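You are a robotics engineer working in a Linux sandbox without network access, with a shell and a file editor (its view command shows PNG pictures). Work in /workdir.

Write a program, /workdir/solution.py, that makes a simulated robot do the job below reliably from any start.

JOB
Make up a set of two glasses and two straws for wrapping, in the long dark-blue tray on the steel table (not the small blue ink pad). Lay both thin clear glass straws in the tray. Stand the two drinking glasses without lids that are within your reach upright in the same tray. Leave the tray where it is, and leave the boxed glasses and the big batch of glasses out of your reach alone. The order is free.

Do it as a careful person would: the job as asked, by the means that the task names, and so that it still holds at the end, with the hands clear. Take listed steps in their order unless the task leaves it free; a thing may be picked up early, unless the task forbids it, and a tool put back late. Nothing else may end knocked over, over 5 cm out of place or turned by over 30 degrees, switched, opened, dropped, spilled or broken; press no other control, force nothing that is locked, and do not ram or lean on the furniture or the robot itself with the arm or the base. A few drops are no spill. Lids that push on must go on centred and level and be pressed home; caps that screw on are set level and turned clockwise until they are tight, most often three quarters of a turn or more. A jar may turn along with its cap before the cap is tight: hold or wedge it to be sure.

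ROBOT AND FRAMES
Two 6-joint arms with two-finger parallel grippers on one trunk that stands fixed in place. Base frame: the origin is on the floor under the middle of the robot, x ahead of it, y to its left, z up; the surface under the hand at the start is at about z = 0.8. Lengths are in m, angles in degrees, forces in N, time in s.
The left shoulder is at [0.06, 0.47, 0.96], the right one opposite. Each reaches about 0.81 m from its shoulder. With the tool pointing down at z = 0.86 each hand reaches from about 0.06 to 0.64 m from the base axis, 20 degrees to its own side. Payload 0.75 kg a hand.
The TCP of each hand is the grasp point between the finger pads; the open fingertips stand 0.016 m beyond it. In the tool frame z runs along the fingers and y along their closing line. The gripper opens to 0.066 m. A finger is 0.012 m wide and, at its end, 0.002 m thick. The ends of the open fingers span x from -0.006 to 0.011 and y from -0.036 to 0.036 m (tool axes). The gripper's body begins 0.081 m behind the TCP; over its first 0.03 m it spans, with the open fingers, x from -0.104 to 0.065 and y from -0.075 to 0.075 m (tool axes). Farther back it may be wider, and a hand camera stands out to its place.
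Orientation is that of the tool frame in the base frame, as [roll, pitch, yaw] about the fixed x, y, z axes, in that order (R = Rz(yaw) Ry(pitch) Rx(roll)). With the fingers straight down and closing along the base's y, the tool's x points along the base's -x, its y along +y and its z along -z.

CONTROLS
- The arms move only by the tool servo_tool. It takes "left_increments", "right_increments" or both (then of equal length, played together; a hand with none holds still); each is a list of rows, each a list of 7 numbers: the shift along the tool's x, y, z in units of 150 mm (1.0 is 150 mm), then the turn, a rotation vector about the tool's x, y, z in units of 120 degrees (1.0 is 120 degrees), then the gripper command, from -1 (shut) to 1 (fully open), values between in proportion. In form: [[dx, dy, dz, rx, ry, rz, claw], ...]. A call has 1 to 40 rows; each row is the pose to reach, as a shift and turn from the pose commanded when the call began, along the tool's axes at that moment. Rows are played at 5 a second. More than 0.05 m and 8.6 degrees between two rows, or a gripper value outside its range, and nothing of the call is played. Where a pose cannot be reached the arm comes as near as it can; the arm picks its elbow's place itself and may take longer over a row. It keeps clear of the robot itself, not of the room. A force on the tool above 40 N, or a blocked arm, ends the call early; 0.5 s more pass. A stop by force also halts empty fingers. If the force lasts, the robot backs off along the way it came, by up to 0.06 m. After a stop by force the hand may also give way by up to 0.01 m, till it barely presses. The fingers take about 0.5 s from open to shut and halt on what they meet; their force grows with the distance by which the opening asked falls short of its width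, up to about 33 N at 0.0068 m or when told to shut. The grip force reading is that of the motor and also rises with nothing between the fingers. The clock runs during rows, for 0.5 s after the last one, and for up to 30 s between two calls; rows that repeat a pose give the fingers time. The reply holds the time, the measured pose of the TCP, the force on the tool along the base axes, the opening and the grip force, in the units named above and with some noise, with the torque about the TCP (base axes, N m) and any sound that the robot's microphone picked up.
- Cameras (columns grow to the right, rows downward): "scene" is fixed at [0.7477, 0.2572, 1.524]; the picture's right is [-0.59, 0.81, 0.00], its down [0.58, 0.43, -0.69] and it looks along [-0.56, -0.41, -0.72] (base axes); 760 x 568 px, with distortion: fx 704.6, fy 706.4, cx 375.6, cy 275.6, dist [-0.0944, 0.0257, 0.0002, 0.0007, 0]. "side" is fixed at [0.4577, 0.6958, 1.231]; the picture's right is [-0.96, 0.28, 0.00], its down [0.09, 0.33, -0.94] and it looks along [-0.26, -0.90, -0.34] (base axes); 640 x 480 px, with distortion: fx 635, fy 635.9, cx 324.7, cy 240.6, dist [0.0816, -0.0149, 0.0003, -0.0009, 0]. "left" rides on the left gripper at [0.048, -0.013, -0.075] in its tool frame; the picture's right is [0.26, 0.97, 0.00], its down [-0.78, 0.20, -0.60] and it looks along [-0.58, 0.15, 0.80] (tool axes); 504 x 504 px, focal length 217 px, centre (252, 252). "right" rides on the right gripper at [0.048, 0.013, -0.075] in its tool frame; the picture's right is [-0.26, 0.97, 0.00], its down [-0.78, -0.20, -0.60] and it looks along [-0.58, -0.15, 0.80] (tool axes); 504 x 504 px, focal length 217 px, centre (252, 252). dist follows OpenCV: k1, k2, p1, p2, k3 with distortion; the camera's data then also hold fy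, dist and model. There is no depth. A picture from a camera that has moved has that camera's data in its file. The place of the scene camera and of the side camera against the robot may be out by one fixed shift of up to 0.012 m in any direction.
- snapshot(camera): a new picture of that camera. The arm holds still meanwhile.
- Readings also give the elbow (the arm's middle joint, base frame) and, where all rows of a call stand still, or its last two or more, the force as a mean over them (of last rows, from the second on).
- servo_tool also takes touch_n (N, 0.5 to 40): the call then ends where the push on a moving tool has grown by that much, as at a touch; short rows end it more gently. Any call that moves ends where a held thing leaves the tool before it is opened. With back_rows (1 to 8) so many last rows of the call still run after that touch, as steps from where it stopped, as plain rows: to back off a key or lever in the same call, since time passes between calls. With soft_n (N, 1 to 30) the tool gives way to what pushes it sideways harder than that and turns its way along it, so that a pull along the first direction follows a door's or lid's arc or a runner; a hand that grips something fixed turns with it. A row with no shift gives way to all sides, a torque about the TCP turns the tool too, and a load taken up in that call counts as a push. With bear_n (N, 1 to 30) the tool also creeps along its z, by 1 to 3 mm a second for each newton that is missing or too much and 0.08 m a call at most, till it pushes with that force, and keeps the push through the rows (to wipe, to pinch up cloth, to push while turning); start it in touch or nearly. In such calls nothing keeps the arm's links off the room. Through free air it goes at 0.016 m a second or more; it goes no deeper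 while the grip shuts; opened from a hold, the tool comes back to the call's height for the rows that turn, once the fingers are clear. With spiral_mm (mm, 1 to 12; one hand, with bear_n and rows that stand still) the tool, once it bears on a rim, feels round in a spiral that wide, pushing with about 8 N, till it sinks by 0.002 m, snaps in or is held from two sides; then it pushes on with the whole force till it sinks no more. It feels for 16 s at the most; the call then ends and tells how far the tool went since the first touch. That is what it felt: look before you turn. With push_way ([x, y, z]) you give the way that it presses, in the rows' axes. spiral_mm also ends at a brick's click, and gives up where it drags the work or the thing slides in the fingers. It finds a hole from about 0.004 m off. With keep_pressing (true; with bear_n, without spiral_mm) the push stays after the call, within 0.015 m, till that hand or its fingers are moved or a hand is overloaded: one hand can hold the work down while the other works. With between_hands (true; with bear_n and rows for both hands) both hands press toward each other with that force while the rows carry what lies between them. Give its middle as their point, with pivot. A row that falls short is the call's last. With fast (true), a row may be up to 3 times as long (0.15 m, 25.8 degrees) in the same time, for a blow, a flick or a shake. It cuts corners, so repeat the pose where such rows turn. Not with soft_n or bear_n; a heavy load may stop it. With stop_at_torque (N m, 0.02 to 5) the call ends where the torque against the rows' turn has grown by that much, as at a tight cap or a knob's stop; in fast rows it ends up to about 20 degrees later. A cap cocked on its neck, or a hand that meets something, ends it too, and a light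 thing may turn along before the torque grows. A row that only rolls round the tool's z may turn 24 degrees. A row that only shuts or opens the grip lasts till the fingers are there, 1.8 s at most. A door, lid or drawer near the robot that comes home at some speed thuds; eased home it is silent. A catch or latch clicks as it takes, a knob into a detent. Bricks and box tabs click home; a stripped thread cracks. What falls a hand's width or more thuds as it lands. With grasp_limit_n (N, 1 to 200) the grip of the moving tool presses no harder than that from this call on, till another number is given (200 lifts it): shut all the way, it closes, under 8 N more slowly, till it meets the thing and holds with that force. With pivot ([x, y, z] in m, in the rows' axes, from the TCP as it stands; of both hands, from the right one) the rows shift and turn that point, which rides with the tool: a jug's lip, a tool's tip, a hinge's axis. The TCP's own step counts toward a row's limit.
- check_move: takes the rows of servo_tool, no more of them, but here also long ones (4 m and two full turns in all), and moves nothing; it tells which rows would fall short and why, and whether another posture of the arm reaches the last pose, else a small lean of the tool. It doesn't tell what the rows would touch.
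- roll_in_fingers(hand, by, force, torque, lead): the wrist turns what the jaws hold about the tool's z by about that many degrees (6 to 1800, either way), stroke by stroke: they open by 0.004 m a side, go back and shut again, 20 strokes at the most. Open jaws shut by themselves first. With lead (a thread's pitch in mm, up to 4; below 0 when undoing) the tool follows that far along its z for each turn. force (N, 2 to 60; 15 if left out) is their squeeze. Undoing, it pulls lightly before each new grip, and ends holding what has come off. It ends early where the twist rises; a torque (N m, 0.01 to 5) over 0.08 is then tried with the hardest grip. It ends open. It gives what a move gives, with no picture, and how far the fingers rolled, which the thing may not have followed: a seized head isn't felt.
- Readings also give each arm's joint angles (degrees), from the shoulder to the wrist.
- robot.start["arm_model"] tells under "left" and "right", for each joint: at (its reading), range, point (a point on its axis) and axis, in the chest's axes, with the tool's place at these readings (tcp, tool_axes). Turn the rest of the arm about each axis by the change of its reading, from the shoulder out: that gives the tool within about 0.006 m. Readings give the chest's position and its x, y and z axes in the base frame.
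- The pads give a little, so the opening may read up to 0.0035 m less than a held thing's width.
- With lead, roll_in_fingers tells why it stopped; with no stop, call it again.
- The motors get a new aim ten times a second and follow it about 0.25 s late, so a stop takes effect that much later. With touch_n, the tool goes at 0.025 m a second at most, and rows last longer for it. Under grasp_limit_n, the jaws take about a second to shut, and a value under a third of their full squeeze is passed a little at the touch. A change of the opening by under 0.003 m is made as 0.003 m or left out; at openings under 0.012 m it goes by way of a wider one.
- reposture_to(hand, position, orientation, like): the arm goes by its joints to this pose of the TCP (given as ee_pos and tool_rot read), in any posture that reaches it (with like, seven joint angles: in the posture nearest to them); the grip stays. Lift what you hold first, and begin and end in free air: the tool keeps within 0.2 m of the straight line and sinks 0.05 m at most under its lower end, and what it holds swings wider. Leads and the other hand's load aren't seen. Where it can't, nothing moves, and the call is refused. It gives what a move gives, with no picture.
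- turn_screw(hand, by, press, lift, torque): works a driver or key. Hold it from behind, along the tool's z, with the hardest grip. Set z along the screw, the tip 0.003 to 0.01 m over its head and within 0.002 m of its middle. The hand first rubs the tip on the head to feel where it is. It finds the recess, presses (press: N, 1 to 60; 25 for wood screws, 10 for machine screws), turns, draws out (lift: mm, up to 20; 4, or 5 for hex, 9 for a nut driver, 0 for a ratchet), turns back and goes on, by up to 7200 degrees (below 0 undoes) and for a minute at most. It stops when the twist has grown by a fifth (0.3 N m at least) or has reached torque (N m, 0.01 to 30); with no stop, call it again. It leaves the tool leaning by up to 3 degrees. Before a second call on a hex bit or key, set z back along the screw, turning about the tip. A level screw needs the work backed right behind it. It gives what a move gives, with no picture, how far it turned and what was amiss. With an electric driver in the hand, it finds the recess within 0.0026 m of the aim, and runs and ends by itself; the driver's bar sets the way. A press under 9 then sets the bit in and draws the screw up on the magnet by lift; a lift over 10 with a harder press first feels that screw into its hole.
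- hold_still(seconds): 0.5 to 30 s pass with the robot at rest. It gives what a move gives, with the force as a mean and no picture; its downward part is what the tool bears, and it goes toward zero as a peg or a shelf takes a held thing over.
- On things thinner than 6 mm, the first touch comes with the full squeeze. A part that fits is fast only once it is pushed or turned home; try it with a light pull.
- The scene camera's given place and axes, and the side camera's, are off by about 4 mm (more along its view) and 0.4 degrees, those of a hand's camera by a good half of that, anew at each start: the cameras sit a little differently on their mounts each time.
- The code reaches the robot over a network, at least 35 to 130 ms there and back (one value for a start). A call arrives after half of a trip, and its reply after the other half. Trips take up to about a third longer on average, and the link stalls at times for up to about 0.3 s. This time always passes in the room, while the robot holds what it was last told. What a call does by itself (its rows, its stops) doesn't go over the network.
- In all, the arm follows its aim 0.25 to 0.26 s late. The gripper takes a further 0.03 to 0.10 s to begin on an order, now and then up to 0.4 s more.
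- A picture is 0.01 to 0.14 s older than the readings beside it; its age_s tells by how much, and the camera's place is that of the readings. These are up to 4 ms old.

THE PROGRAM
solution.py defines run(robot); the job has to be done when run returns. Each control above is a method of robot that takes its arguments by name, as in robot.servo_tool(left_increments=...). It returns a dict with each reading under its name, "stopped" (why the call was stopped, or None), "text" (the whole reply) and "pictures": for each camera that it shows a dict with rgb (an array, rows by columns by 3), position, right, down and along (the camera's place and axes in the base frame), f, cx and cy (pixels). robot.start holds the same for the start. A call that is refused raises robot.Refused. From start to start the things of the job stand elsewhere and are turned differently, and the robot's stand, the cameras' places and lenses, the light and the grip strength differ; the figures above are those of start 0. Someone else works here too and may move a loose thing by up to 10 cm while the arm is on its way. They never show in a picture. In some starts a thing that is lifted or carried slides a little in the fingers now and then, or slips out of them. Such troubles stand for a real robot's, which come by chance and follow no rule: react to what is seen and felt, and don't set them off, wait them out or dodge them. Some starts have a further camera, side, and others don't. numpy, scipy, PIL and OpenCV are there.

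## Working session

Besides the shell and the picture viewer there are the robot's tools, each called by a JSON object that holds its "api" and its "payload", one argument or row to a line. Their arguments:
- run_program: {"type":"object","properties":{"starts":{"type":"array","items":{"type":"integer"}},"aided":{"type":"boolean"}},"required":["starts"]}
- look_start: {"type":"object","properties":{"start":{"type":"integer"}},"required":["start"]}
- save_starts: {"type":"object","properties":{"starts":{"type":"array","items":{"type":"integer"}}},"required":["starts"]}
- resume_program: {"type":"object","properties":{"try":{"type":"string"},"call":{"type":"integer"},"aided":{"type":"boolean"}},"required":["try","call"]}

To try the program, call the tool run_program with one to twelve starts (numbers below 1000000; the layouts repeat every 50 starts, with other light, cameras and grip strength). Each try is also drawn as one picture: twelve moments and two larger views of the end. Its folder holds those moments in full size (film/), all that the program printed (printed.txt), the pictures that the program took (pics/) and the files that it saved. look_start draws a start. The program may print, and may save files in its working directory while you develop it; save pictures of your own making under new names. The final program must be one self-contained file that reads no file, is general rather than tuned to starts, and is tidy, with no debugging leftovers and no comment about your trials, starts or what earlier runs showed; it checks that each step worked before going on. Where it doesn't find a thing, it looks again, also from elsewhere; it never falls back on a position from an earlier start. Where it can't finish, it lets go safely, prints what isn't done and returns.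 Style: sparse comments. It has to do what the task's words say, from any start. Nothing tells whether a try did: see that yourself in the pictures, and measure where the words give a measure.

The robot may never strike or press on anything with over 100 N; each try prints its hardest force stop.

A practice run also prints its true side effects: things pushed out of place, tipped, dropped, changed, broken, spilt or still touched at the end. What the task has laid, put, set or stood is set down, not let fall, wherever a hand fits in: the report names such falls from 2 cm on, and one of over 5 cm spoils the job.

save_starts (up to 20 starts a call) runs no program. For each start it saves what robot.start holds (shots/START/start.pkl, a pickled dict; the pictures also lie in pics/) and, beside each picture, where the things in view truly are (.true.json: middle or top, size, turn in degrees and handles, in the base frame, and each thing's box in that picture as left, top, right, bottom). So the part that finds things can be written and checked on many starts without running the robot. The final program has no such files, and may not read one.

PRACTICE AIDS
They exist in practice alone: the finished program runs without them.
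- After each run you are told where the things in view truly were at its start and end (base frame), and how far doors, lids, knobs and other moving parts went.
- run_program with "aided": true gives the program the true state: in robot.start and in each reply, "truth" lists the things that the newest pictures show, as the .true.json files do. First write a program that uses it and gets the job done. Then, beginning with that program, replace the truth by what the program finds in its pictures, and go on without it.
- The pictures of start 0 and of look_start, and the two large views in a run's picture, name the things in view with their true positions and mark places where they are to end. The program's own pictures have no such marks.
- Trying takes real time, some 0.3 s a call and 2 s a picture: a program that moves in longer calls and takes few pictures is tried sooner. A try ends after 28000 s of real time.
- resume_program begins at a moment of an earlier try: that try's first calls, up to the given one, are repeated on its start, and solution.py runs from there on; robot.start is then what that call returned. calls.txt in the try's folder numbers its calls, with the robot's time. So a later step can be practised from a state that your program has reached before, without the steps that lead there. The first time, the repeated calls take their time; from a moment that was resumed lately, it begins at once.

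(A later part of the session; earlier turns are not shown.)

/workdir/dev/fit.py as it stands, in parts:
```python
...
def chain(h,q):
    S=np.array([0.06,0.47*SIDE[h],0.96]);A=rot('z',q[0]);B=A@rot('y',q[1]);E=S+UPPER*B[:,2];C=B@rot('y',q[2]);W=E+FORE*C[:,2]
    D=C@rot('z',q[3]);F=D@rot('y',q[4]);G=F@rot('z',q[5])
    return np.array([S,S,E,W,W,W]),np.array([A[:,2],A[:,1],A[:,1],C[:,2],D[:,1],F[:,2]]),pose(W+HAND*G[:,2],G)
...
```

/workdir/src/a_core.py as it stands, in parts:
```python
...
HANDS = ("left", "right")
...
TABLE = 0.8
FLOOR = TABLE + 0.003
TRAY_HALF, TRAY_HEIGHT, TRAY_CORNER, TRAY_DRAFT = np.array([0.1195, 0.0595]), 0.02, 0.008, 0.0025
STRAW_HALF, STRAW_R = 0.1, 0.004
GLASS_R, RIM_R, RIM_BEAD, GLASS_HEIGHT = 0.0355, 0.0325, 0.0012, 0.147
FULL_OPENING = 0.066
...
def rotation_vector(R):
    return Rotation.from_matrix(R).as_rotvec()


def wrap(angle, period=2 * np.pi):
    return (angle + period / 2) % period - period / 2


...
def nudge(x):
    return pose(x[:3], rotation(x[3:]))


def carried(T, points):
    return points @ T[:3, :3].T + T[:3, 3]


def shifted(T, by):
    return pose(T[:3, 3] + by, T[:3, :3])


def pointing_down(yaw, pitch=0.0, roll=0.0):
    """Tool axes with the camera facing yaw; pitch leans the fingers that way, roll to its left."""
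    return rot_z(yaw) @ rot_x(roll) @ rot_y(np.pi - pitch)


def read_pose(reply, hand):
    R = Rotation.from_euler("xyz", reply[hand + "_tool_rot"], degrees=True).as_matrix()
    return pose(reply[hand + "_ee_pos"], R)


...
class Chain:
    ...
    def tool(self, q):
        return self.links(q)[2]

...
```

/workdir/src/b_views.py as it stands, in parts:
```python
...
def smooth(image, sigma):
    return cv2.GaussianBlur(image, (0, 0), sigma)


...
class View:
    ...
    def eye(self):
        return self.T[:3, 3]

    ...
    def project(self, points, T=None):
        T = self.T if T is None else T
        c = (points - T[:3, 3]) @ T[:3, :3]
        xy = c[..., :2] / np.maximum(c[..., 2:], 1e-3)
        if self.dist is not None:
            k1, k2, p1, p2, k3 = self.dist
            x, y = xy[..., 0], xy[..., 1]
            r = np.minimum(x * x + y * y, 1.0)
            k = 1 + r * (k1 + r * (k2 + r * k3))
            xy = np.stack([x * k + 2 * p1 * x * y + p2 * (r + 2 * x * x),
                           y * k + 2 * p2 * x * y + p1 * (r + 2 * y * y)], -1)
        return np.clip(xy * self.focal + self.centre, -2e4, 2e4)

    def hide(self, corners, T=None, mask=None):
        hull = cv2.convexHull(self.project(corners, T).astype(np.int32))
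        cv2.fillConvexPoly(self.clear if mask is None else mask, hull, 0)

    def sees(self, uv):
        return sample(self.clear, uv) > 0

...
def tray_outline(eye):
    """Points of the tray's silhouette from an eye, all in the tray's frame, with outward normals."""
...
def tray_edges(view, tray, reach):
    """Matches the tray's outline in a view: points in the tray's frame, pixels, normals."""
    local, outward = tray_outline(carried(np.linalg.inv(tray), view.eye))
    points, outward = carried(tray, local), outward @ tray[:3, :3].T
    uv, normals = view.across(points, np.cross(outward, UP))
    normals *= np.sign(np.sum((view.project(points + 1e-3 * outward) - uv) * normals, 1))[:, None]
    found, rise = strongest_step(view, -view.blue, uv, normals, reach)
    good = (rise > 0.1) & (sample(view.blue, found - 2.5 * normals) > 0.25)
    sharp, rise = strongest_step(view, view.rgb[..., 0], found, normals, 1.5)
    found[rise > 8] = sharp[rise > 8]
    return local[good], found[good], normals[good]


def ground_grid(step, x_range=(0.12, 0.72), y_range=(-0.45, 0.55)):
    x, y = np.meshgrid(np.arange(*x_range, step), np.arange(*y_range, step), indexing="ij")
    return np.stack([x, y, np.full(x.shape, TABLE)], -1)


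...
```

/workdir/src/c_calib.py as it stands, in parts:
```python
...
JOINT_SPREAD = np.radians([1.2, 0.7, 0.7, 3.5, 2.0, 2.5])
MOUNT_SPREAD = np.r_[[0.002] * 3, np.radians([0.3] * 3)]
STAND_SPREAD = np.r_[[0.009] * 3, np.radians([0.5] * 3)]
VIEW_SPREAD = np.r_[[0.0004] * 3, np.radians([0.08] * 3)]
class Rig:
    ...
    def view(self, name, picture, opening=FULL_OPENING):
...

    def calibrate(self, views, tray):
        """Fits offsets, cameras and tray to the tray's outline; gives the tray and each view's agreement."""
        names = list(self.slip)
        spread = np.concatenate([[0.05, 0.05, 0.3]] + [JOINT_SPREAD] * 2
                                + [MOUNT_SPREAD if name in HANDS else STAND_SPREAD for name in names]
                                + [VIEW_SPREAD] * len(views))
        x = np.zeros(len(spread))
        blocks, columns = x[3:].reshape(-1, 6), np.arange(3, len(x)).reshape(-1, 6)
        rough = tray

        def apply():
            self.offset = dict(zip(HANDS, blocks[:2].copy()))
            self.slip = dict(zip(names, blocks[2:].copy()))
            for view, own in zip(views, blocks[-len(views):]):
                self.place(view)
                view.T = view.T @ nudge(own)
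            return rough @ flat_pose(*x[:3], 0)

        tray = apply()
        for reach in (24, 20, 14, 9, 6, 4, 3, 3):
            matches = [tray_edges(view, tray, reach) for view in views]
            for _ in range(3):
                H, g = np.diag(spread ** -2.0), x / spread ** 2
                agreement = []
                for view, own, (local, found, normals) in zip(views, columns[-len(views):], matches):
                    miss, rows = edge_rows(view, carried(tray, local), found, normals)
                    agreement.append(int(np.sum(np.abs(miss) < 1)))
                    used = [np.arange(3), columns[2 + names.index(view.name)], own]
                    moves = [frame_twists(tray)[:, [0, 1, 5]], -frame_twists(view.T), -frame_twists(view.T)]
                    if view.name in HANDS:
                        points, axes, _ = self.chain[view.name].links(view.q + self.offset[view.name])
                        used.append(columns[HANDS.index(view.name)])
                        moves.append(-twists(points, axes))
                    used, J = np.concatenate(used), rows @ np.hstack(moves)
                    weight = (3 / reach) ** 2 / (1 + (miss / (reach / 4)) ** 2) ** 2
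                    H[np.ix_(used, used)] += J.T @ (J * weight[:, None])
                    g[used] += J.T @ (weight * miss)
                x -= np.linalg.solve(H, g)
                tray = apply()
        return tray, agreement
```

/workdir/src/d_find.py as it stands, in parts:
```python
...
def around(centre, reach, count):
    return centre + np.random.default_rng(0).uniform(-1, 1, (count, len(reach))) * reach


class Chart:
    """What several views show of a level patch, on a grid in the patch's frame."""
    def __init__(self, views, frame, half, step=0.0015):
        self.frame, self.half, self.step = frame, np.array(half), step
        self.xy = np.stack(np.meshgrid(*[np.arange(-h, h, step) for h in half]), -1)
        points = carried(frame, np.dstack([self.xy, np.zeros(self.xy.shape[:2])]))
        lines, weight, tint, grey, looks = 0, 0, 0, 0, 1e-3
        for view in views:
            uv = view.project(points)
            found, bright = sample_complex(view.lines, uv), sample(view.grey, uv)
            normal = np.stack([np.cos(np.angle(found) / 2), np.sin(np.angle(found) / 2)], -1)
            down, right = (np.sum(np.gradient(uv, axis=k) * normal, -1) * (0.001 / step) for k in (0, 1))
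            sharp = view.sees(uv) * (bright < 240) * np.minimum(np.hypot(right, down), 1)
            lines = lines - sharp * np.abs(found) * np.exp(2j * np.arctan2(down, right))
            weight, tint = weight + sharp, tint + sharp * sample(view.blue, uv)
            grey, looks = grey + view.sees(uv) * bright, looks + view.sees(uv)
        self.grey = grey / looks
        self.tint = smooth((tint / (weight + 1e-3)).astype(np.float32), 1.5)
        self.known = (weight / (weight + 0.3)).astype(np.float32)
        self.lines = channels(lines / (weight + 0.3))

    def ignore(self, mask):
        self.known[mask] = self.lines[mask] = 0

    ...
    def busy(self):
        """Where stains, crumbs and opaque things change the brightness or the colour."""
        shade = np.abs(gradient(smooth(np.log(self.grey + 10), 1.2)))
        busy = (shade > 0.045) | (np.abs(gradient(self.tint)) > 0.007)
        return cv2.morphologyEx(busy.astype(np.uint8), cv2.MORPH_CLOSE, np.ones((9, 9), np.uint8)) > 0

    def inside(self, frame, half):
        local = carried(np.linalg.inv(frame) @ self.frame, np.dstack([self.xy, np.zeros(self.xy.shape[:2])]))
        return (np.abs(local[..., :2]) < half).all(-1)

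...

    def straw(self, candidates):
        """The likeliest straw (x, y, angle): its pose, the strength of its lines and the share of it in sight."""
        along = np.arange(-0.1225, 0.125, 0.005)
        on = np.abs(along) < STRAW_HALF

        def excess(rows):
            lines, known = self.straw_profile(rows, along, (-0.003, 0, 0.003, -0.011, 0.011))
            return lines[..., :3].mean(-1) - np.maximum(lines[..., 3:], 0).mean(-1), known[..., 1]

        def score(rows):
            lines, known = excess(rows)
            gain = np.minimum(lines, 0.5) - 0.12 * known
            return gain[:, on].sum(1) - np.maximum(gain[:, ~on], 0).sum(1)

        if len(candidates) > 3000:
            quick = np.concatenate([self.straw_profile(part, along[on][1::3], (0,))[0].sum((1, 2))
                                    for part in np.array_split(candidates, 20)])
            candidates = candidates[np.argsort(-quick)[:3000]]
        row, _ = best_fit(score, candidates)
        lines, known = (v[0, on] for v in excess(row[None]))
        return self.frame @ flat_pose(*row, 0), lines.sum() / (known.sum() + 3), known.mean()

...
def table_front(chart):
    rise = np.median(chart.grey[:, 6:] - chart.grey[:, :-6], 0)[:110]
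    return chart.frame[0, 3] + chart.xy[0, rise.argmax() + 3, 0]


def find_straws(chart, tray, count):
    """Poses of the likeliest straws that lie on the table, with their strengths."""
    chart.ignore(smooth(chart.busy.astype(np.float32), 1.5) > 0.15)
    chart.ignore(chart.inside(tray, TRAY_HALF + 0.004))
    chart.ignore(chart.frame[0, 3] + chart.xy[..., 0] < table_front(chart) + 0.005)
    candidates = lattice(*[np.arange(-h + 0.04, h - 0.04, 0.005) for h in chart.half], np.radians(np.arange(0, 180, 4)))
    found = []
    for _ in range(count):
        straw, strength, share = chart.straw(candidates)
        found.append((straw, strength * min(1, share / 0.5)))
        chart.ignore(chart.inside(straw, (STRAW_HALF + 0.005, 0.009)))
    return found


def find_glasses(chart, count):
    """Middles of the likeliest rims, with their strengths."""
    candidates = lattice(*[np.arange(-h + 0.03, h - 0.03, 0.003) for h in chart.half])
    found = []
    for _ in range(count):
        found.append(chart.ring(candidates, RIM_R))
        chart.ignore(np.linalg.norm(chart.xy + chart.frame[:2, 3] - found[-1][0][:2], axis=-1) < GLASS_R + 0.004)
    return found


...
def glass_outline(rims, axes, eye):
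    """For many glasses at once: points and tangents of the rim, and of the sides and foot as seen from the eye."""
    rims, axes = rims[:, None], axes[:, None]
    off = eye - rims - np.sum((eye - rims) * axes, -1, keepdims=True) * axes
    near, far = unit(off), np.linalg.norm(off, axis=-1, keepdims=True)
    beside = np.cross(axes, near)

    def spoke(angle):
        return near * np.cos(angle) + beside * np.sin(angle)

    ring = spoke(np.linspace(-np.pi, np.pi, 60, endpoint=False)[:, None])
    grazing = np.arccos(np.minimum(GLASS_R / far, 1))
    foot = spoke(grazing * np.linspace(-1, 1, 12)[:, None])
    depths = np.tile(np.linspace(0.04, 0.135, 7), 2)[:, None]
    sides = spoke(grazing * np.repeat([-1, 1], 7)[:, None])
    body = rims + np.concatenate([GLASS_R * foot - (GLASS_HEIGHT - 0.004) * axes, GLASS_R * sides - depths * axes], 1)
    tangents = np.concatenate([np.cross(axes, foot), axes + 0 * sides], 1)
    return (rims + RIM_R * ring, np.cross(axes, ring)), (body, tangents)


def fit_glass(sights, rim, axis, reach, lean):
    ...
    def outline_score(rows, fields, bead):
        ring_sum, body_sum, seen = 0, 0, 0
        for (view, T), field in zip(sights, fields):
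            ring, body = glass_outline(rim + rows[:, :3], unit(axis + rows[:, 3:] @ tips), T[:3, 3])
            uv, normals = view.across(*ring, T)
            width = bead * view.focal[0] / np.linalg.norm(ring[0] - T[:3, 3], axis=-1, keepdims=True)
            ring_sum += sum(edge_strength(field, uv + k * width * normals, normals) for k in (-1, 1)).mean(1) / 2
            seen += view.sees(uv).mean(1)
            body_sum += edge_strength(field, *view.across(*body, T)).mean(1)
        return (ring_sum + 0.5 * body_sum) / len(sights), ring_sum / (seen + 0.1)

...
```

```bash
cd /workdir/src; python3 - <<'E'
s=open('d_find.py').read()
s=s.replace('''    """For many glasses at once: points and tangents of the rim, and of the sides and foot as seen from the eye."""''','''    """For many glasses at once: points and tangents of the rim and of the outline, and how far that stands out."""''')
s=s.replace("    return (rims + RIM_R * ring, np.cross(axes, ring)), (body, tangents)","    return (rims + RIM_R * ring, np.cross(axes, ring)), (body, tangents), np.clip(4 * far[:, 0, 0] / GLASS_R - 4.4, 0, 1)")
s=s.replace("ring, body = glass_outline","ring, body, distinct = glass_outline").replace("body_sum += edge_strength","body_sum += distinct * edge_strength")
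s=s.replace('''    chart.ignore(smooth(chart.busy.astype(np.float32), 1.5) > 0.15)
    chart.ignore(chart.inside(tray, TRAY_HALF + 0.004))
    chart.ignore(chart.frame[0, 3] + chart.xy[..., 0] < table_front(chart) + 0.005)
''','''    chart.ignore((smooth(chart.busy.astype(np.float32), 1.5) > 0.15) & ~chart.inside(tray, TRAY_HALF))
    chart.ignore(chart.points[..., 0] < table_front(chart) + 0.005)
''').replace("Poses of the likeliest straws that lie on the table","Poses of the likeliest straws")
s=s.replace("        points = carried(frame, np.dstack","        self.points = carried(frame, np.dstack").replace("            uv = view.project(points)\n            found, bright","            uv = view.project(self.points)\n            found, bright")
s=s.replace('''        local = carried(np.linalg.inv(frame) @ self.frame, np.dstack([self.xy, np.zeros(self.xy.shape[:2])]))
        return (np.abs(local[..., :2]) < half).all(-1)''','''        return (np.abs(within(frame, self.points)[..., :2]) < half).all(-1)''')
s=s.replace("    return chart.frame[0, 3] + chart.xy[0, rise.argmax() + 3, 0]","    return chart.points[0, rise.argmax() + 3, 0]")
s=s.replace("np.linalg.norm(chart.xy + chart.frame[:2, 3] - found[-1][0][:2], axis=-1)","np.linalg.norm(chart.points - found[-1][0], axis=-1)")
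s=s.replace('''def find_glasses(''','''def refit_straw(views, straw, reach, turn):
    """A straw near a guess, in the guess's own plane: pose, strength and share in sight."""
    chart = Chart(views, straw, (0.13 + reach[0], 0.02 + reach[1] + 0.1 * turn), 0.001)
    return chart.straw(around(0, (*reach, turn), 3000), (*reach, turn))


def find_glasses(''')
s=s.replace("    def straw(self, candidates):","    def straw(self, candidates, limits=np.inf):")
s=s.replace("            return gain[:, on].sum(1) - np.maximum(gain[:, ~on], 0).sum(1)","            stray = np.sum((rows / limits) ** 2, 1) * 0.1 + 100 * (np.abs(rows) > limits).any(1)\n            return gain[:, on].sum(1) - np.maximum(gain[:, ~on], 0).sum(1) - stray")
open('d_find.py','w').write(s)
s=open('a_core.py').read()
s=s.replace('''def shifted(''','''def within(T, points):
    return (points - T[:3, 3]) @ T[:3, :3]


def shifted(''')
s=s.replace("FLOOR = TABLE + 0.003","FLOOR = TABLE + 0.004")
open('a_core.py','w').write(s)
s=open('b_views.py').read()
s=s.replace("        c = (points - T[:3, 3]) @ T[:3, :3]\n","        c = within(T, points)\n")
s=s.replace('''    def hide(self, corners, T=None, mask=None):
        hull = cv2.convexHull(self.project(corners, T).astype(np.int32))
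        cv2.fillConvexPoly(self.clear if mask is None else mask, hull, 0)
''','''    def hide(self, corners, T=None, margin=0):
        hull = cv2.convexHull(self.project(corners, T).round().astype(np.int32))
        cv2.fillConvexPoly(self.clear, hull, 0)
        cv2.polylines(self.clear, [hull], True, 0, 1 + 2 * margin)
''')
s=s.replace("tray_outline(carried(np.linalg.inv(tray), view.eye))","tray_outline(within(tray, view.eye))")
s=s.replace('''def ground_grid(''','''def hide_walls(view, tray):
    """Masks the tray's rim and what it covers, since the rim looks much like a straw."""
    for axis, side in itertools.product((0, 1), (-1, 1)):
        marks = np.linspace(-1, 1, 7) * TRAY_HALF[1 - axis]
        for ends in zip(marks, marks[1:]):
            wall = np.array([[side * (TRAY_HALF[axis] - inset), end, z] for end in ends
                             for inset, z in ((0.002, 0), (0, TRAY_TOP), (0.003, TRAY_TOP))])
            wall = carried(tray, wall[:, [axis, 1 - axis, 2]])
            if within(view.T, wall)[:, 2].min() > 0.02:
                view.hide(wall, margin=2)


def ground_grid(''')
open('b_views.py','w').write(s)
s=open('a_core.py').read()
s=s.replace("TRAY_HALF, TRAY_HEIGHT, TRAY_CORNER, TRAY_DRAFT = np.array([0.1195, 0.0595]), 0.02, 0.008, 0.0025","TRAY_HALF, TRAY_INNER, TRAY_TOP = np.array([0.1195, 0.0595]), np.array([0.114, 0.054]), 0.022\nTRAY_HEIGHT, TRAY_CORNER, TRAY_DRAFT = 0.02, 0.008, 0.0025")
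open('a_core.py','w').write(s)
s=open('c_calib.py').read()
s=s.replace('''    def calibrate(self, views, tray):
        """Fits offsets, cameras and tray to the tray's outline; gives the tray and each view's agreement."""
        names = list(self.slip)
        spread = np.concatenate([[0.05, 0.05, 0.3]] + [JOINT_SPREAD] * 2
                                + [MOUNT_SPREAD if name in HANDS else STAND_SPREAD for name in names]
                                + [VIEW_SPREAD] * len(views))
        x = np.zeros(len(spread))
        blocks, columns = x[3:].reshape(-1, 6), np.arange(3, len(x)).reshape(-1, 6)
        rough = tray

        def apply():
            self.offset = dict(zip(HANDS, blocks[:2].copy()))
            self.slip = dict(zip(names, blocks[2:].copy()))
''','''    def fit(self, views, rough, learn=False, reaches=(24, 20, 14, 9, 6, 4, 3, 3)):
        """Fits the tray, and with learn the rig, to the tray's outline; gives it and the share that agrees."""
        names = list(self.slip)
        known = np.array([*self.offset.values(), *self.slip.values()]) * (not learn)
        doubt = [JOINT_SPREAD] * 2 + [MOUNT_SPREAD if name in HANDS else STAND_SPREAD for name in names]
        spread = np.r_[0.03, 0.03, 0.3, np.ravel(doubt) * (1 if learn else 1e-6),
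                       np.tile(VIEW_SPREAD * (1 if learn else 2), len(views))]
        x = np.zeros(len(spread))
        blocks, columns = x[3:].reshape(-1, 6), np.arange(3, len(x)).reshape(-1, 6)

        def apply():
            self.offset = dict(zip(HANDS, known[:2] + blocks[:2]))
            self.slip = dict(zip(names, known[2:] + blocks[2:len(known)]))
''').replace("for reach in (24, 20, 14, 9, 6, 4, 3, 3):","for reach in reaches:")
s=s.replace("                agreement = []\n","                agreed = 0\n").replace("agreement.append(int(np.sum(np.abs(miss) < 1)))","agreed += np.sum(np.abs(miss) < 1.2)")
s=s.replace("        return tray, agreement","""        in_sight = sum(v.sees(v.project(carried(tray, tray_outline(within(tray, v.eye))[0]))).sum() for v in views)
        return tray, agreed / (in_sight + 5)""")
open('c_calib.py','w').write(s)
E
cat > m_motion.py <<'E'
# ---------------------------------------------------------------- moving the arms

FRICTION = np.radians([0.08, 0.85, 0.35, 0.05, 0.22, 0.1])
SHOULDER_SAG = np.radians(2.2)  # per metre that the hand is out


class Trouble(Exception):
    """A step did not work; the things have to be looked at afresh."""


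def gap(T0, T1):
    """Distance and angle between two poses."""
    cosine = (np.sum(T0[:3, :3] * T1[:3, :3]) - 1) / 2
    return np.linalg.norm(T1[:3, 3] - T0[:3, 3]), np.arccos(np.clip(cosine, -1, 1))


def posed(stance):
    return pose(stance[:3], pointing_down(*stance[3:]))


def along_path(stances, stride, turn, gently=False):
    """Poses along a path of stances, at most about a stride or a turn apart."""
    steps = np.diff(stances, axis=0)
    spans = np.maximum(np.linalg.norm(steps[:, :3], axis=1) / stride, np.linalg.norm(steps[:, 3:], axis=1) / turn)
    marks = np.r_[0, np.cumsum(spans + 1e-6)]
    count = np.arange(np.ceil(marks[-1]) + 2 * (gently and marks[-1] > 1))
    pace = np.minimum(np.minimum(count, count[::-1]) + 1, 3 if gently else 1)
    times = np.cumsum(pace) / pace.sum() * marks[-1]
    return [posed(s) for s in np.array([np.interp(times, marks, column) for column in np.transpose(stances)]).T]


class Arm:
    """Moves one hand to true poses, allowing for its joints' offsets, sag and friction."""

    def __init__(self, robot, rig, hand):
        self.robot, self.rig, self.hand, self.chain = robot, rig, hand, rig.chain[hand]
        self.side = 1 if hand == "left" else -1
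        self.aperture, self.load = FULL_OPENING, None
        self.take(robot.start)
        self.commanded = self.chain.tool(self.q + 0.7 * self.sag(self.q))
        self.way, self.bias = np.zeros(6), np.zeros(3)

    def take(self, reply):
        self.stopped = reply.get("stopped")
        self.q = self.chain.joints(read_pose(reply, self.hand))
        self.opening = reply[self.hand + "_opening"]

    @property
    def pose(self):
        return self.chain.tool(self.q + self.rig.offset[self.hand])

    def joints(self, T):
        return self.chain.joints(T) - self.rig.offset[self.hand]

    def stance(self, T):
        """Position, yaw, pitch and roll, with the yaw inside the wrist's range."""
        yaw, roll, rest = Rotation.from_matrix(T[:3, :3]).as_euler("ZXY")
        turn = self.joints(T)[0]
        return np.r_[T[:3, 3], turn + wrap(yaw - turn), wrap(np.pi - rest), roll]

    def strain(self, T):
        """How awkward a pose is; infinite where the arm can't take it."""
        _, lean, elbow, twist, wrist, roll = np.degrees(self.joints(T))
        if not (lean < 79 and 17 < elbow < 150 and abs(twist) < 110 and 12 < wrist < 122 and abs(roll) < 165):
            return np.inf
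        return max(0, 50 - elbow) ** 2 / 300 + max(0, wrist - 108) / 10 + max(0, abs(roll) - 140) / 20

    def sag(self, q):
        return np.array([0, -SHOULDER_SAG * (self.chain.upper * np.sin(q[1]) + self.chain.fore), 0, 0, 0, 0])

    def play(self, commands, **options):
        """Sends commanded poses; False where a call ended early."""
        claw = float(np.clip(2 * self.aperture / FULL_OPENING - 1, -1, 1))
        while commands:
            rows, last = [], self.commanded
            while commands and len(rows) < 40:
                distance, angle = gap(last, commands[0])
                parts = np.ceil(max(distance / 0.048, angle / np.radians(8.3)))
                step = np.linalg.inv(last) @ commands[0]
                last = commands.pop(0) if parts <= 1 else last @ nudge(np.r_[step[:3, 3], rotation_vector(step[:3, :3])] / parts)
                step = np.linalg.inv(self.commanded) @ last
                rows.append(np.r_[step[:3, 3] / 0.15, np.degrees(rotation_vector(step[:3, :3])) / 120, claw].tolist())
            self.take(self.robot.servo_tool(**{self.hand + "_increments": rows}, **options))
            self.commanded = last
            if self.stopped:
                self.commanded, self.way = self.chain.tool(self.q), np.zeros(6)
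                return False
        return True

    def follow(self, *path, speed):
        commands, before = [], self.q
        stances = [self.stance(T) for T in (self.pose, *path)]
        for T in along_path(stances, speed / 5, np.radians(min(6.4, 52 * speed)), gently=True):
            q = before + wrap(self.joints(shifted(T, self.bias)) - before)
            self.way = np.clip(self.way + (q - before) / np.radians(0.06), -1, 1) if commands else self.way
            commands.append(self.chain.tool(q + self.sag(q) + FRICTION * self.way))
            before = q
        return self.play(commands + commands[-1:])

    def move(self, *path, speed=0.18):
        """Goes through free air, and learns from what it falls short by."""
        if not self.follow(*path, speed=speed):
            raise Trouble(f"the {self.hand} arm was stopped: {self.stopped}")
        miss = (path[-1] - self.pose)[:3, 3]
        if np.linalg.norm(miss) > 0.02:
            raise Trouble(f"the {self.hand} arm is held up")
        self.bias = np.clip(self.bias + 0.7 * miss, -0.006, 0.006)

    def settle(self, T, tolerance=0.0013):
        for _ in range(3):
            if gap(self.pose, T)[0] > tolerance:
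                self.move(T, speed=0.05)

    def grip(self, aperture, rows=4, **options):
        self.aperture = aperture
        return self.play([self.commanded] * rows, **options)


E
```

```text
(no output)
```

```bash
cd /workdir; wc -l src/*.py dev/*.py; cat src/a_core.py src/b_views.py
```

```text
  128 src/a_core.py
  227 src/b_views.py
   80 src/c_calib.py
  190 src/d_find.py
  118 src/m_motion.py
   18 dev/ba.py
   67 dev/base.py
    1 dev/cal.py
    9 dev/common.py
   16 dev/crop.py
   48 dev/design.py
   26 dev/exp1.py
   23 dev/exp2.py
   67 dev/exp3.py
   29 dev/exp4.py
   21 dev/exp5.py
   16 dev/exp6.py
   21 dev/expbase.py
   16 dev/fing.py
   18 dev/fing2.py
   34 dev/fit.py
   29 dev/fit2.py
   26 dev/geo.py
    8 dev/getcal.py
   28 dev/lag.py
   14 dev/lag2.py
   20 dev/lag3.py
   23 dev/lag4.py
   10 dev/lag5.py
    7 dev/lay.py
   26 dev/lay2.py
   32 dev/lib.py
    6 dev/pics.py
   19 dev/prof.py
   15 dev/reach.py
   79 dev/sfm.py
   24 dev/sheet.py
    5 dev/t.py
   14 dev/t_cal.py
   16 dev/t_dim.py
   12 dev/t_find.py
   10 dev/t_find2.py
   11 dev/t_glass.py
   34 dev/t_line.py
   10 dev/t_line2.py
   19 dev/t_shape.py
   14 dev/t_shape2.py
   14 dev/tap.py
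    9 dev/z.py
 1707 total
"""Lays two glass straws in the blue tray and stands two glasses between them."""
import itertools
from functools import cached_property

import cv2
import numpy as np
from scipy.spatial.transform import Rotation

HANDS = ("left", "right")
UP = np.array([0.0, 0.0, 1.0])
TABLE = 0.8
FLOOR = TABLE + 0.004
TRAY_HALF, TRAY_INNER, TRAY_TOP = np.array([0.1195, 0.0595]), np.array([0.114, 0.054]), 0.022
TRAY_HEIGHT, TRAY_CORNER, TRAY_DRAFT = 0.02, 0.008, 0.0025
STRAW_HALF, STRAW_R = 0.1, 0.004
GLASS_R, RIM_R, RIM_BEAD, GLASS_HEIGHT = 0.0355, 0.0325, 0.0012, 0.147
FULL_OPENING = 0.066


# ---------------------------------------------------------------- geometry

def unit(v):
    return v / np.maximum(np.linalg.norm(v, axis=-1, keepdims=True), 1e-12)


def heading(angle):
    return np.array([np.cos(angle), np.sin(angle), 0.0])


def rot_x(a):
    return np.array([[1, 0, 0], [0, np.cos(a), -np.sin(a)], [0, np.sin(a), np.cos(a)]])


def rot_y(a):
    return np.array([[np.cos(a), 0, np.sin(a)], [0, 1, 0], [-np.sin(a), 0, np.cos(a)]])


def rot_z(a):
    return np.array([[np.cos(a), -np.sin(a), 0], [np.sin(a), np.cos(a), 0], [0, 0, 1]])


def rotation(vector):
    return cv2.Rodrigues(np.array(vector, float))[0]


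def rotation_vector(R):
    return Rotation.from_matrix(R).as_rotvec()


def wrap(angle, period=2 * np.pi):
    return (angle + period / 2) % period - period / 2


def pose(position, R=np.eye(3)):
    T = np.eye(4)
    T[:3, :3], T[:3, 3] = R, position
    return T


def nudge(x):
    return pose(x[:3], rotation(x[3:]))


def carried(T, points):
    return points @ T[:3, :3].T + T[:3, 3]


def within(T, points):
    return (points - T[:3, 3]) @ T[:3, :3]


def shifted(T, by):
    return pose(T[:3, 3] + by, T[:3, :3])


def pointing_down(yaw, pitch=0.0, roll=0.0):
    """Tool axes with the camera facing yaw; pitch leans the fingers that way, roll to its left."""
    return rot_z(yaw) @ rot_x(roll) @ rot_y(np.pi - pitch)


def read_pose(reply, hand):
    R = Rotation.from_euler("xyz", reply[hand + "_tool_rot"], degrees=True).as_matrix()
    return pose(reply[hand + "_ee_pos"], R)


def camera_pose(picture):
    u, _, v = np.linalg.svd(np.array([picture["right"], picture["down"], picture["along"]], float).T)
    return pose(picture["position"], u @ v)


class Chain:
    """One arm: base turn, shoulder, elbow and a spherical wrist."""

    def __init__(self, start, hand):
        model = start["arm_model"][hand]
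        shoulder, elbow, wrist = np.array(model["point"])[[1, 3, 5]]
        self.shoulder = shoulder + start["chest position"]
        self.upper = np.linalg.norm(elbow - shoulder)
        self.fore = np.linalg.norm(wrist - elbow)
        self.hand = np.linalg.norm(model["tcp"] - wrist)

    def links(self, q):
        """Points on the joints' axes, the axes and the tool's pose."""
        base = rot_z(q[0])
        fore = base @ rot_y(q[1] + q[2])
        elbow = self.shoulder + self.upper * (base @ rot_y(q[1]))[:, 2]
        wrist = elbow + self.fore * fore[:, 2]
        fork = fore @ rot_z(q[3])
        tool = fork @ rot_y(q[4]) @ rot_z(q[5])
        points = np.array([self.shoulder, self.shoulder, elbow, wrist, wrist, wrist])
        axes = np.array([UP, base[:, 1], base[:, 1], fore[:, 2], fork[:, 1], tool[:, 2]])
        return points, axes, pose(wrist + self.hand * tool[:, 2], tool)

    def tool(self, q):
        return self.links(q)[2]

    def joints(self, T):
        """Joint angles for a tool pose; out of reach, the elbow comes out straight."""
        w = T[:3, 3] - self.hand * T[:3, 2] - self.shoulder
        bend = np.arccos(np.clip((w @ w - self.upper ** 2 - self.fore ** 2) / (2 * self.upper * self.fore), -1, 1))
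        turn = np.arctan2(w[1], w[0])
        lean = np.arctan2(np.hypot(w[0], w[1]), w[2])
        lean -= np.arctan2(self.fore * np.sin(bend), self.upper + self.fore * np.cos(bend))
        R = (rot_z(turn) @ rot_y(lean + bend)).T @ T[:3, :3]
        return np.array([turn, lean, bend, np.arctan2(R[1, 2], R[0, 2]),
                         np.arccos(np.clip(R[2, 2], -1, 1)), np.arctan2(R[2, 1], -R[2, 0])])


# ---------------------------------------------------------------- pictures

# One finger as boxes (x from, x to, thickness, z) whose hull hides part of the hand camera's picture.
FINGER = ((-0.003, 0.013, 0.004, 0.018), (-0.006, 0.023, 0.026, -0.026), (-0.014, 0.026, 0.05, -0.075))


def finger_corners(side, opening):
    return np.array([[x, side * (opening / 2 + y), z]
                     for x0, x1, thick, z in FINGER for x in (x0, x1) for y in (-0.002, thick)])


def smooth(image, sigma):
    return cv2.GaussianBlur(image, (0, 0), sigma)


def gradient(image):
    return (cv2.Sobel(image, -1, 1, 0) + 1j * cv2.Sobel(image, -1, 0, 1)) / 8


def ridge_filter(angle, length=4.5):
    y, x = np.mgrid[-11:12, -11:12]
    along, across = x * np.cos(angle) + y * np.sin(angle), y * np.cos(angle) - x * np.sin(angle)
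    window = np.exp(-0.5 * (along / length) ** 2 - 0.5 * across ** 2)
    kernel = window * (np.average(across ** 2, weights=window) - across ** 2)
    return (kernel / np.linalg.norm(kernel)).astype(np.float32)


def channels(z):
    return np.stack([z.real, z.imag], -1).astype(np.float32)


class View:
    """A picture with its lens; T is the best estimate of the camera's pose."""

    def __init__(self, name, picture):
        self.name = name
        self.given = self.T = camera_pose(picture)
        self.focal = np.array([picture["f"], picture.get("fy", picture["f"])])
        self.centre = np.array([picture["cx"], picture["cy"]]) - 0.5
        self.dist = picture.get("dist")
        self.rgb = rgb = np.asarray(picture["rgb"])[..., :3].astype(np.float32)
        self.grey = rgb.mean(2)
        soft = smooth(rgb, 0.8) + 8
        self.blue = np.log(soft[..., 2] / soft[..., 0])
        self.blue -= np.clip(np.median(self.blue[self.grey > 60]) if (self.grey > 60).any() else 0, -0.1, 0.3)
        green = np.log(soft[..., 1] / soft[..., 0])
        self.tray_colour = (self.blue > 0.3) & (green > 0.33 * self.blue) & (green < 0.95 * self.blue)
        self.clear = np.ones(self.grey.shape, np.uint8)
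        self.clear[:3] = self.clear[-3:] = self.clear[:, :3] = self.clear[:, -3:] = 0

    @property
    def eye(self):
        return self.T[:3, 3]

    def noise(self, energy):
        plain = (self.clear > 0) & (self.grey > 35) & (self.grey < 225)
        return float(np.median(energy[plain])) + 0.05 if plain.any() else 1.0

    @cached_property
    def lines(self):
        """Fine lines, as vectors at twice their normals' angles; steps and grain count little."""
        detail = self.grey - cv2.medianBlur(self.grey.astype(np.uint8), 7)
        angles = np.arange(12) * np.pi / 12
        power = np.stack([cv2.filter2D(detail, -1, ridge_filter(a)) ** 2 for a in angles], -1)
        steps = smooth(np.abs(gradient(smooth(self.grey, 2) - smooth(self.grey, 5))) ** 2, 2)
        total = smooth(power.sum(-1), 1.2) + 1.5 * self.noise(power.sum(-1)) + 150 * steps
        return smooth(power @ channels(-np.exp(2j * angles)), 1.2) / total[..., None]

    @cached_property
    def edges(self):
        """Edges of any contrast, in the same form."""
        slope = gradient(smooth(self.grey, 0.7))
        energy = np.abs(slope) ** 2
        scale = (smooth(energy, 2.5) + 4 * self.noise(energy)) * np.sqrt(1 + energy / smooth(energy + 1e-3, 2.5))
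        return channels(slope * slope / scale) * self.clear[..., None]

    def project(self, points, T=None):
        T = self.T if T is None else T
        c = within(T, points)
        xy = c[..., :2] / np.maximum(c[..., 2:], 1e-3)
        if self.dist is not None:
            k1, k2, p1, p2, k3 = self.dist
            x, y = xy[..., 0], xy[..., 1]
            r = np.minimum(x * x + y * y, 1.0)
            xy = np.stack([x * k + 2 * p1 * x * y + p2 * (r + 2 * x * x),
                           y * k + 2 * p2 * x * y + p1 * (r + 2 * y * y)], -1)
        return np.clip(xy * self.focal + self.centre, -2e4, 2e4)

    def hide(self, corners, T=None, margin=0):
        hull = cv2.convexHull(self.project(corners, T).round().astype(np.int32))
        cv2.fillConvexPoly(self.clear, hull, 0)
        cv2.polylines(self.clear, [hull], True, 0, 1 + 2 * margin)

    def sees(self, uv):
        return sample(self.clear, uv) > 0

    def across(self, points, tangents, T=None):
        """Pixels of the points of an edge and the edge's normals in the picture."""
        uv = self.project(points, T)
        t = unit(self.project(points + 1e-4 * tangents, T) - uv)
        return uv, np.stack([-t[..., 1], t[..., 0]], -1)

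    def slopes(self, points, normals):
        """Pixels along the normals per metre that the points move."""
        steps = self.project(points[:, None] + 1e-5 * np.eye(3)) - self.project(points)[:, None]
        return np.einsum("nij,nj->ni", steps, normals) * 1e5


def sample(image, uv):
    flat = uv.reshape(-1, 2).astype(np.float32)
    width = 1024
    grid = np.zeros((len(flat) // width + 1, width, 2), np.float32)
    grid.reshape(-1, 2)[:len(flat)] = flat
    values = cv2.remap(image, grid, None, cv2.INTER_LINEAR)
    return values.reshape((-1,) + image.shape[2:])[:len(flat)].reshape(uv.shape[:-1] + image.shape[2:])


def sample_complex(image, uv):
    return sample(image, uv) @ np.array([1, 1j], np.complex64)


def strongest_step(view, image, uv, normals, reach):
    """Where the image rises most steeply along each normal: the pixel, and the rise there."""
    steps = np.arange(-reach - 1, reach + 1.01, 0.5)
    along = np.stack([normals[:, 1], -normals[:, 0]], -1)
    line = uv[:, None] + steps[:, None] * normals[:, None]
    values = sum(sample(image, line + k * along[:, None]) for k in (-1.5, 0, 1.5)) / 3
    seen = view.sees(line)
    rise = (values[:, 4:] - values[:, :-4]) * (seen[:, 4:] & seen[:, :-4])
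    best = np.clip(rise.argmax(1), 1, rise.shape[1] - 2)
    rows = np.arange(len(uv))
    a, b, c = (rise[rows, best + k] for k in (-1, 0, 1))
    peak = (b >= a) & (b >= c) & (a != 0) & (c != 0) & seen[:, len(steps) // 2]
    offset = steps[best + 2] + 0.25 * np.clip((a - c) / np.minimum(a - 2 * b + c, -1e-6), -1, 1)
    return uv + offset[:, None] * normals, b * peak


# ---------------------------------------------------------------- the tray

def flat_pose(x, y, yaw, z=TABLE):
    return pose([x, y, z], rot_z(yaw))


def tray_outline(eye):
    """Points of the tray's silhouette from an eye, all in the tray's frame, with outward normals."""
    inner = TRAY_HALF - TRAY_CORNER
    points, normals = [], []
    for axis, side in itertools.product((0, 1), (-1, 1)):
        along = np.linspace(-1, 1, int(inner[1 - axis] / 0.003)) * inner[1 - axis]
        wall = np.zeros((len(along), 3))
        wall[:, 1 - axis] = along
        foot = TRAY_HALF[axis] - TRAY_DRAFT
        faces_eye = side * eye[axis] > foot + TRAY_DRAFT * eye[2] / TRAY_HEIGHT
        wall[:, axis] = side * (foot if faces_eye else TRAY_HALF[axis])
        wall[:, 2] = 0.0 if faces_eye else TRAY_HEIGHT
        points.append(wall)
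        normals.append(np.tile(side * np.eye(3)[axis], (len(along), 1)))
    return np.concatenate(points), np.concatenate(normals)


def tray_edges(view, tray, reach):
    """Matches the tray's outline in a view: points in the tray's frame, pixels, normals."""
    local, outward = tray_outline(within(tray, view.eye))
    points, outward = carried(tray, local), outward @ tray[:3, :3].T
    uv, normals = view.across(points, np.cross(outward, UP))
    normals *= np.sign(np.sum((view.project(points + 1e-3 * outward) - uv) * normals, 1))[:, None]
    found, rise = strongest_step(view, -view.blue, uv, normals, reach)
    good = (rise > 0.1) & (sample(view.blue, found - 2.5 * normals) > 0.25)
    sharp, rise = strongest_step(view, view.rgb[..., 0], found, normals, 1.5)
    found[rise > 8] = sharp[rise > 8]
    return local[good], found[good], normals[good]


def hide_walls(view, tray):
    """Masks the tray's rim and what it covers, since the rim looks much like a straw."""
    for axis, side in itertools.product((0, 1), (-1, 1)):
        marks = np.linspace(-1, 1, 7) * TRAY_HALF[1 - axis]
        for ends in zip(marks, marks[1:]):
            wall = np.array([[side * (TRAY_HALF[axis] - inset), end, z] for end in ends
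                             for inset, z in ((0.002, 0), (0, TRAY_TOP), (0.003, TRAY_TOP))])
            wall = carried(tray, wall[:, [axis, 1 - axis, 2]])
            if within(view.T, wall)[:, 2].min() > 0.02:
                view.hide(wall, margin=2)


def ground_grid(step, x_range=(0.12, 0.72), y_range=(-0.45, 0.55)):
    x, y = np.meshgrid(np.arange(*x_range, step), np.arange(*y_range, step), indexing="ij")
    return np.stack([x, y, np.full(x.shape, TABLE)], -1)


def find_tray(views):
    """Rough pose of the tray-sized patch of tray colour, or None."""
    step = 0.005
    grid = ground_grid(step) + [0, 0, TRAY_HEIGHT / 2]
    votes, looks = 0.0, 0.3
    for view in views:
        uv = view.project(grid)
        seen = view.sees(uv)
        votes, looks = votes + seen * sample(view.tray_colour.astype(np.float32), uv), looks + seen
    share = (votes / looks).astype(np.float32)
    offsets = np.stack(np.meshgrid(*[np.arange(-34, 35) * step] * 2, indexing="ij"), -1)
    best = (0.25, None)
    for yaw in np.radians(np.arange(0, 180, 3)):
        outside = (np.abs(offsets @ rot_z(yaw)[:2, :2]) - TRAY_HALF).max(-1)
        inside, ring = outside < 0.002, (outside > 0.004) & (outside < 0.03)
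        score = cv2.filter2D(share, -1, inside / inside.sum() - 0.5 * ring / ring.sum(), borderType=cv2.BORDER_CONSTANT)
        if score.max() > best[0]:
            best = (score.max(), flat_pose(*grid.reshape(-1, 3)[score.argmax(), :2], yaw))
    return best[1]


def edge_rows(view, points, found, normals):
    """Misses in pixels and their slopes against a shift and turn (about the origin) of the points."""
    slopes = view.slopes(points, normals)
    return np.sum((view.project(points) - found) * normals, 1), np.c_[slopes, np.cross(points, slopes)]


def twists(points, axes):
    return np.c_[np.cross(points, axes), axes].T


def frame_twists(T):
    """Base-frame twists of small shifts along and turns about a frame's own axes."""
    return np.c_[np.r_[T[:3, :3], np.zeros((3, 3))], twists(T[:3, 3], T[:3, :3].T)]
```

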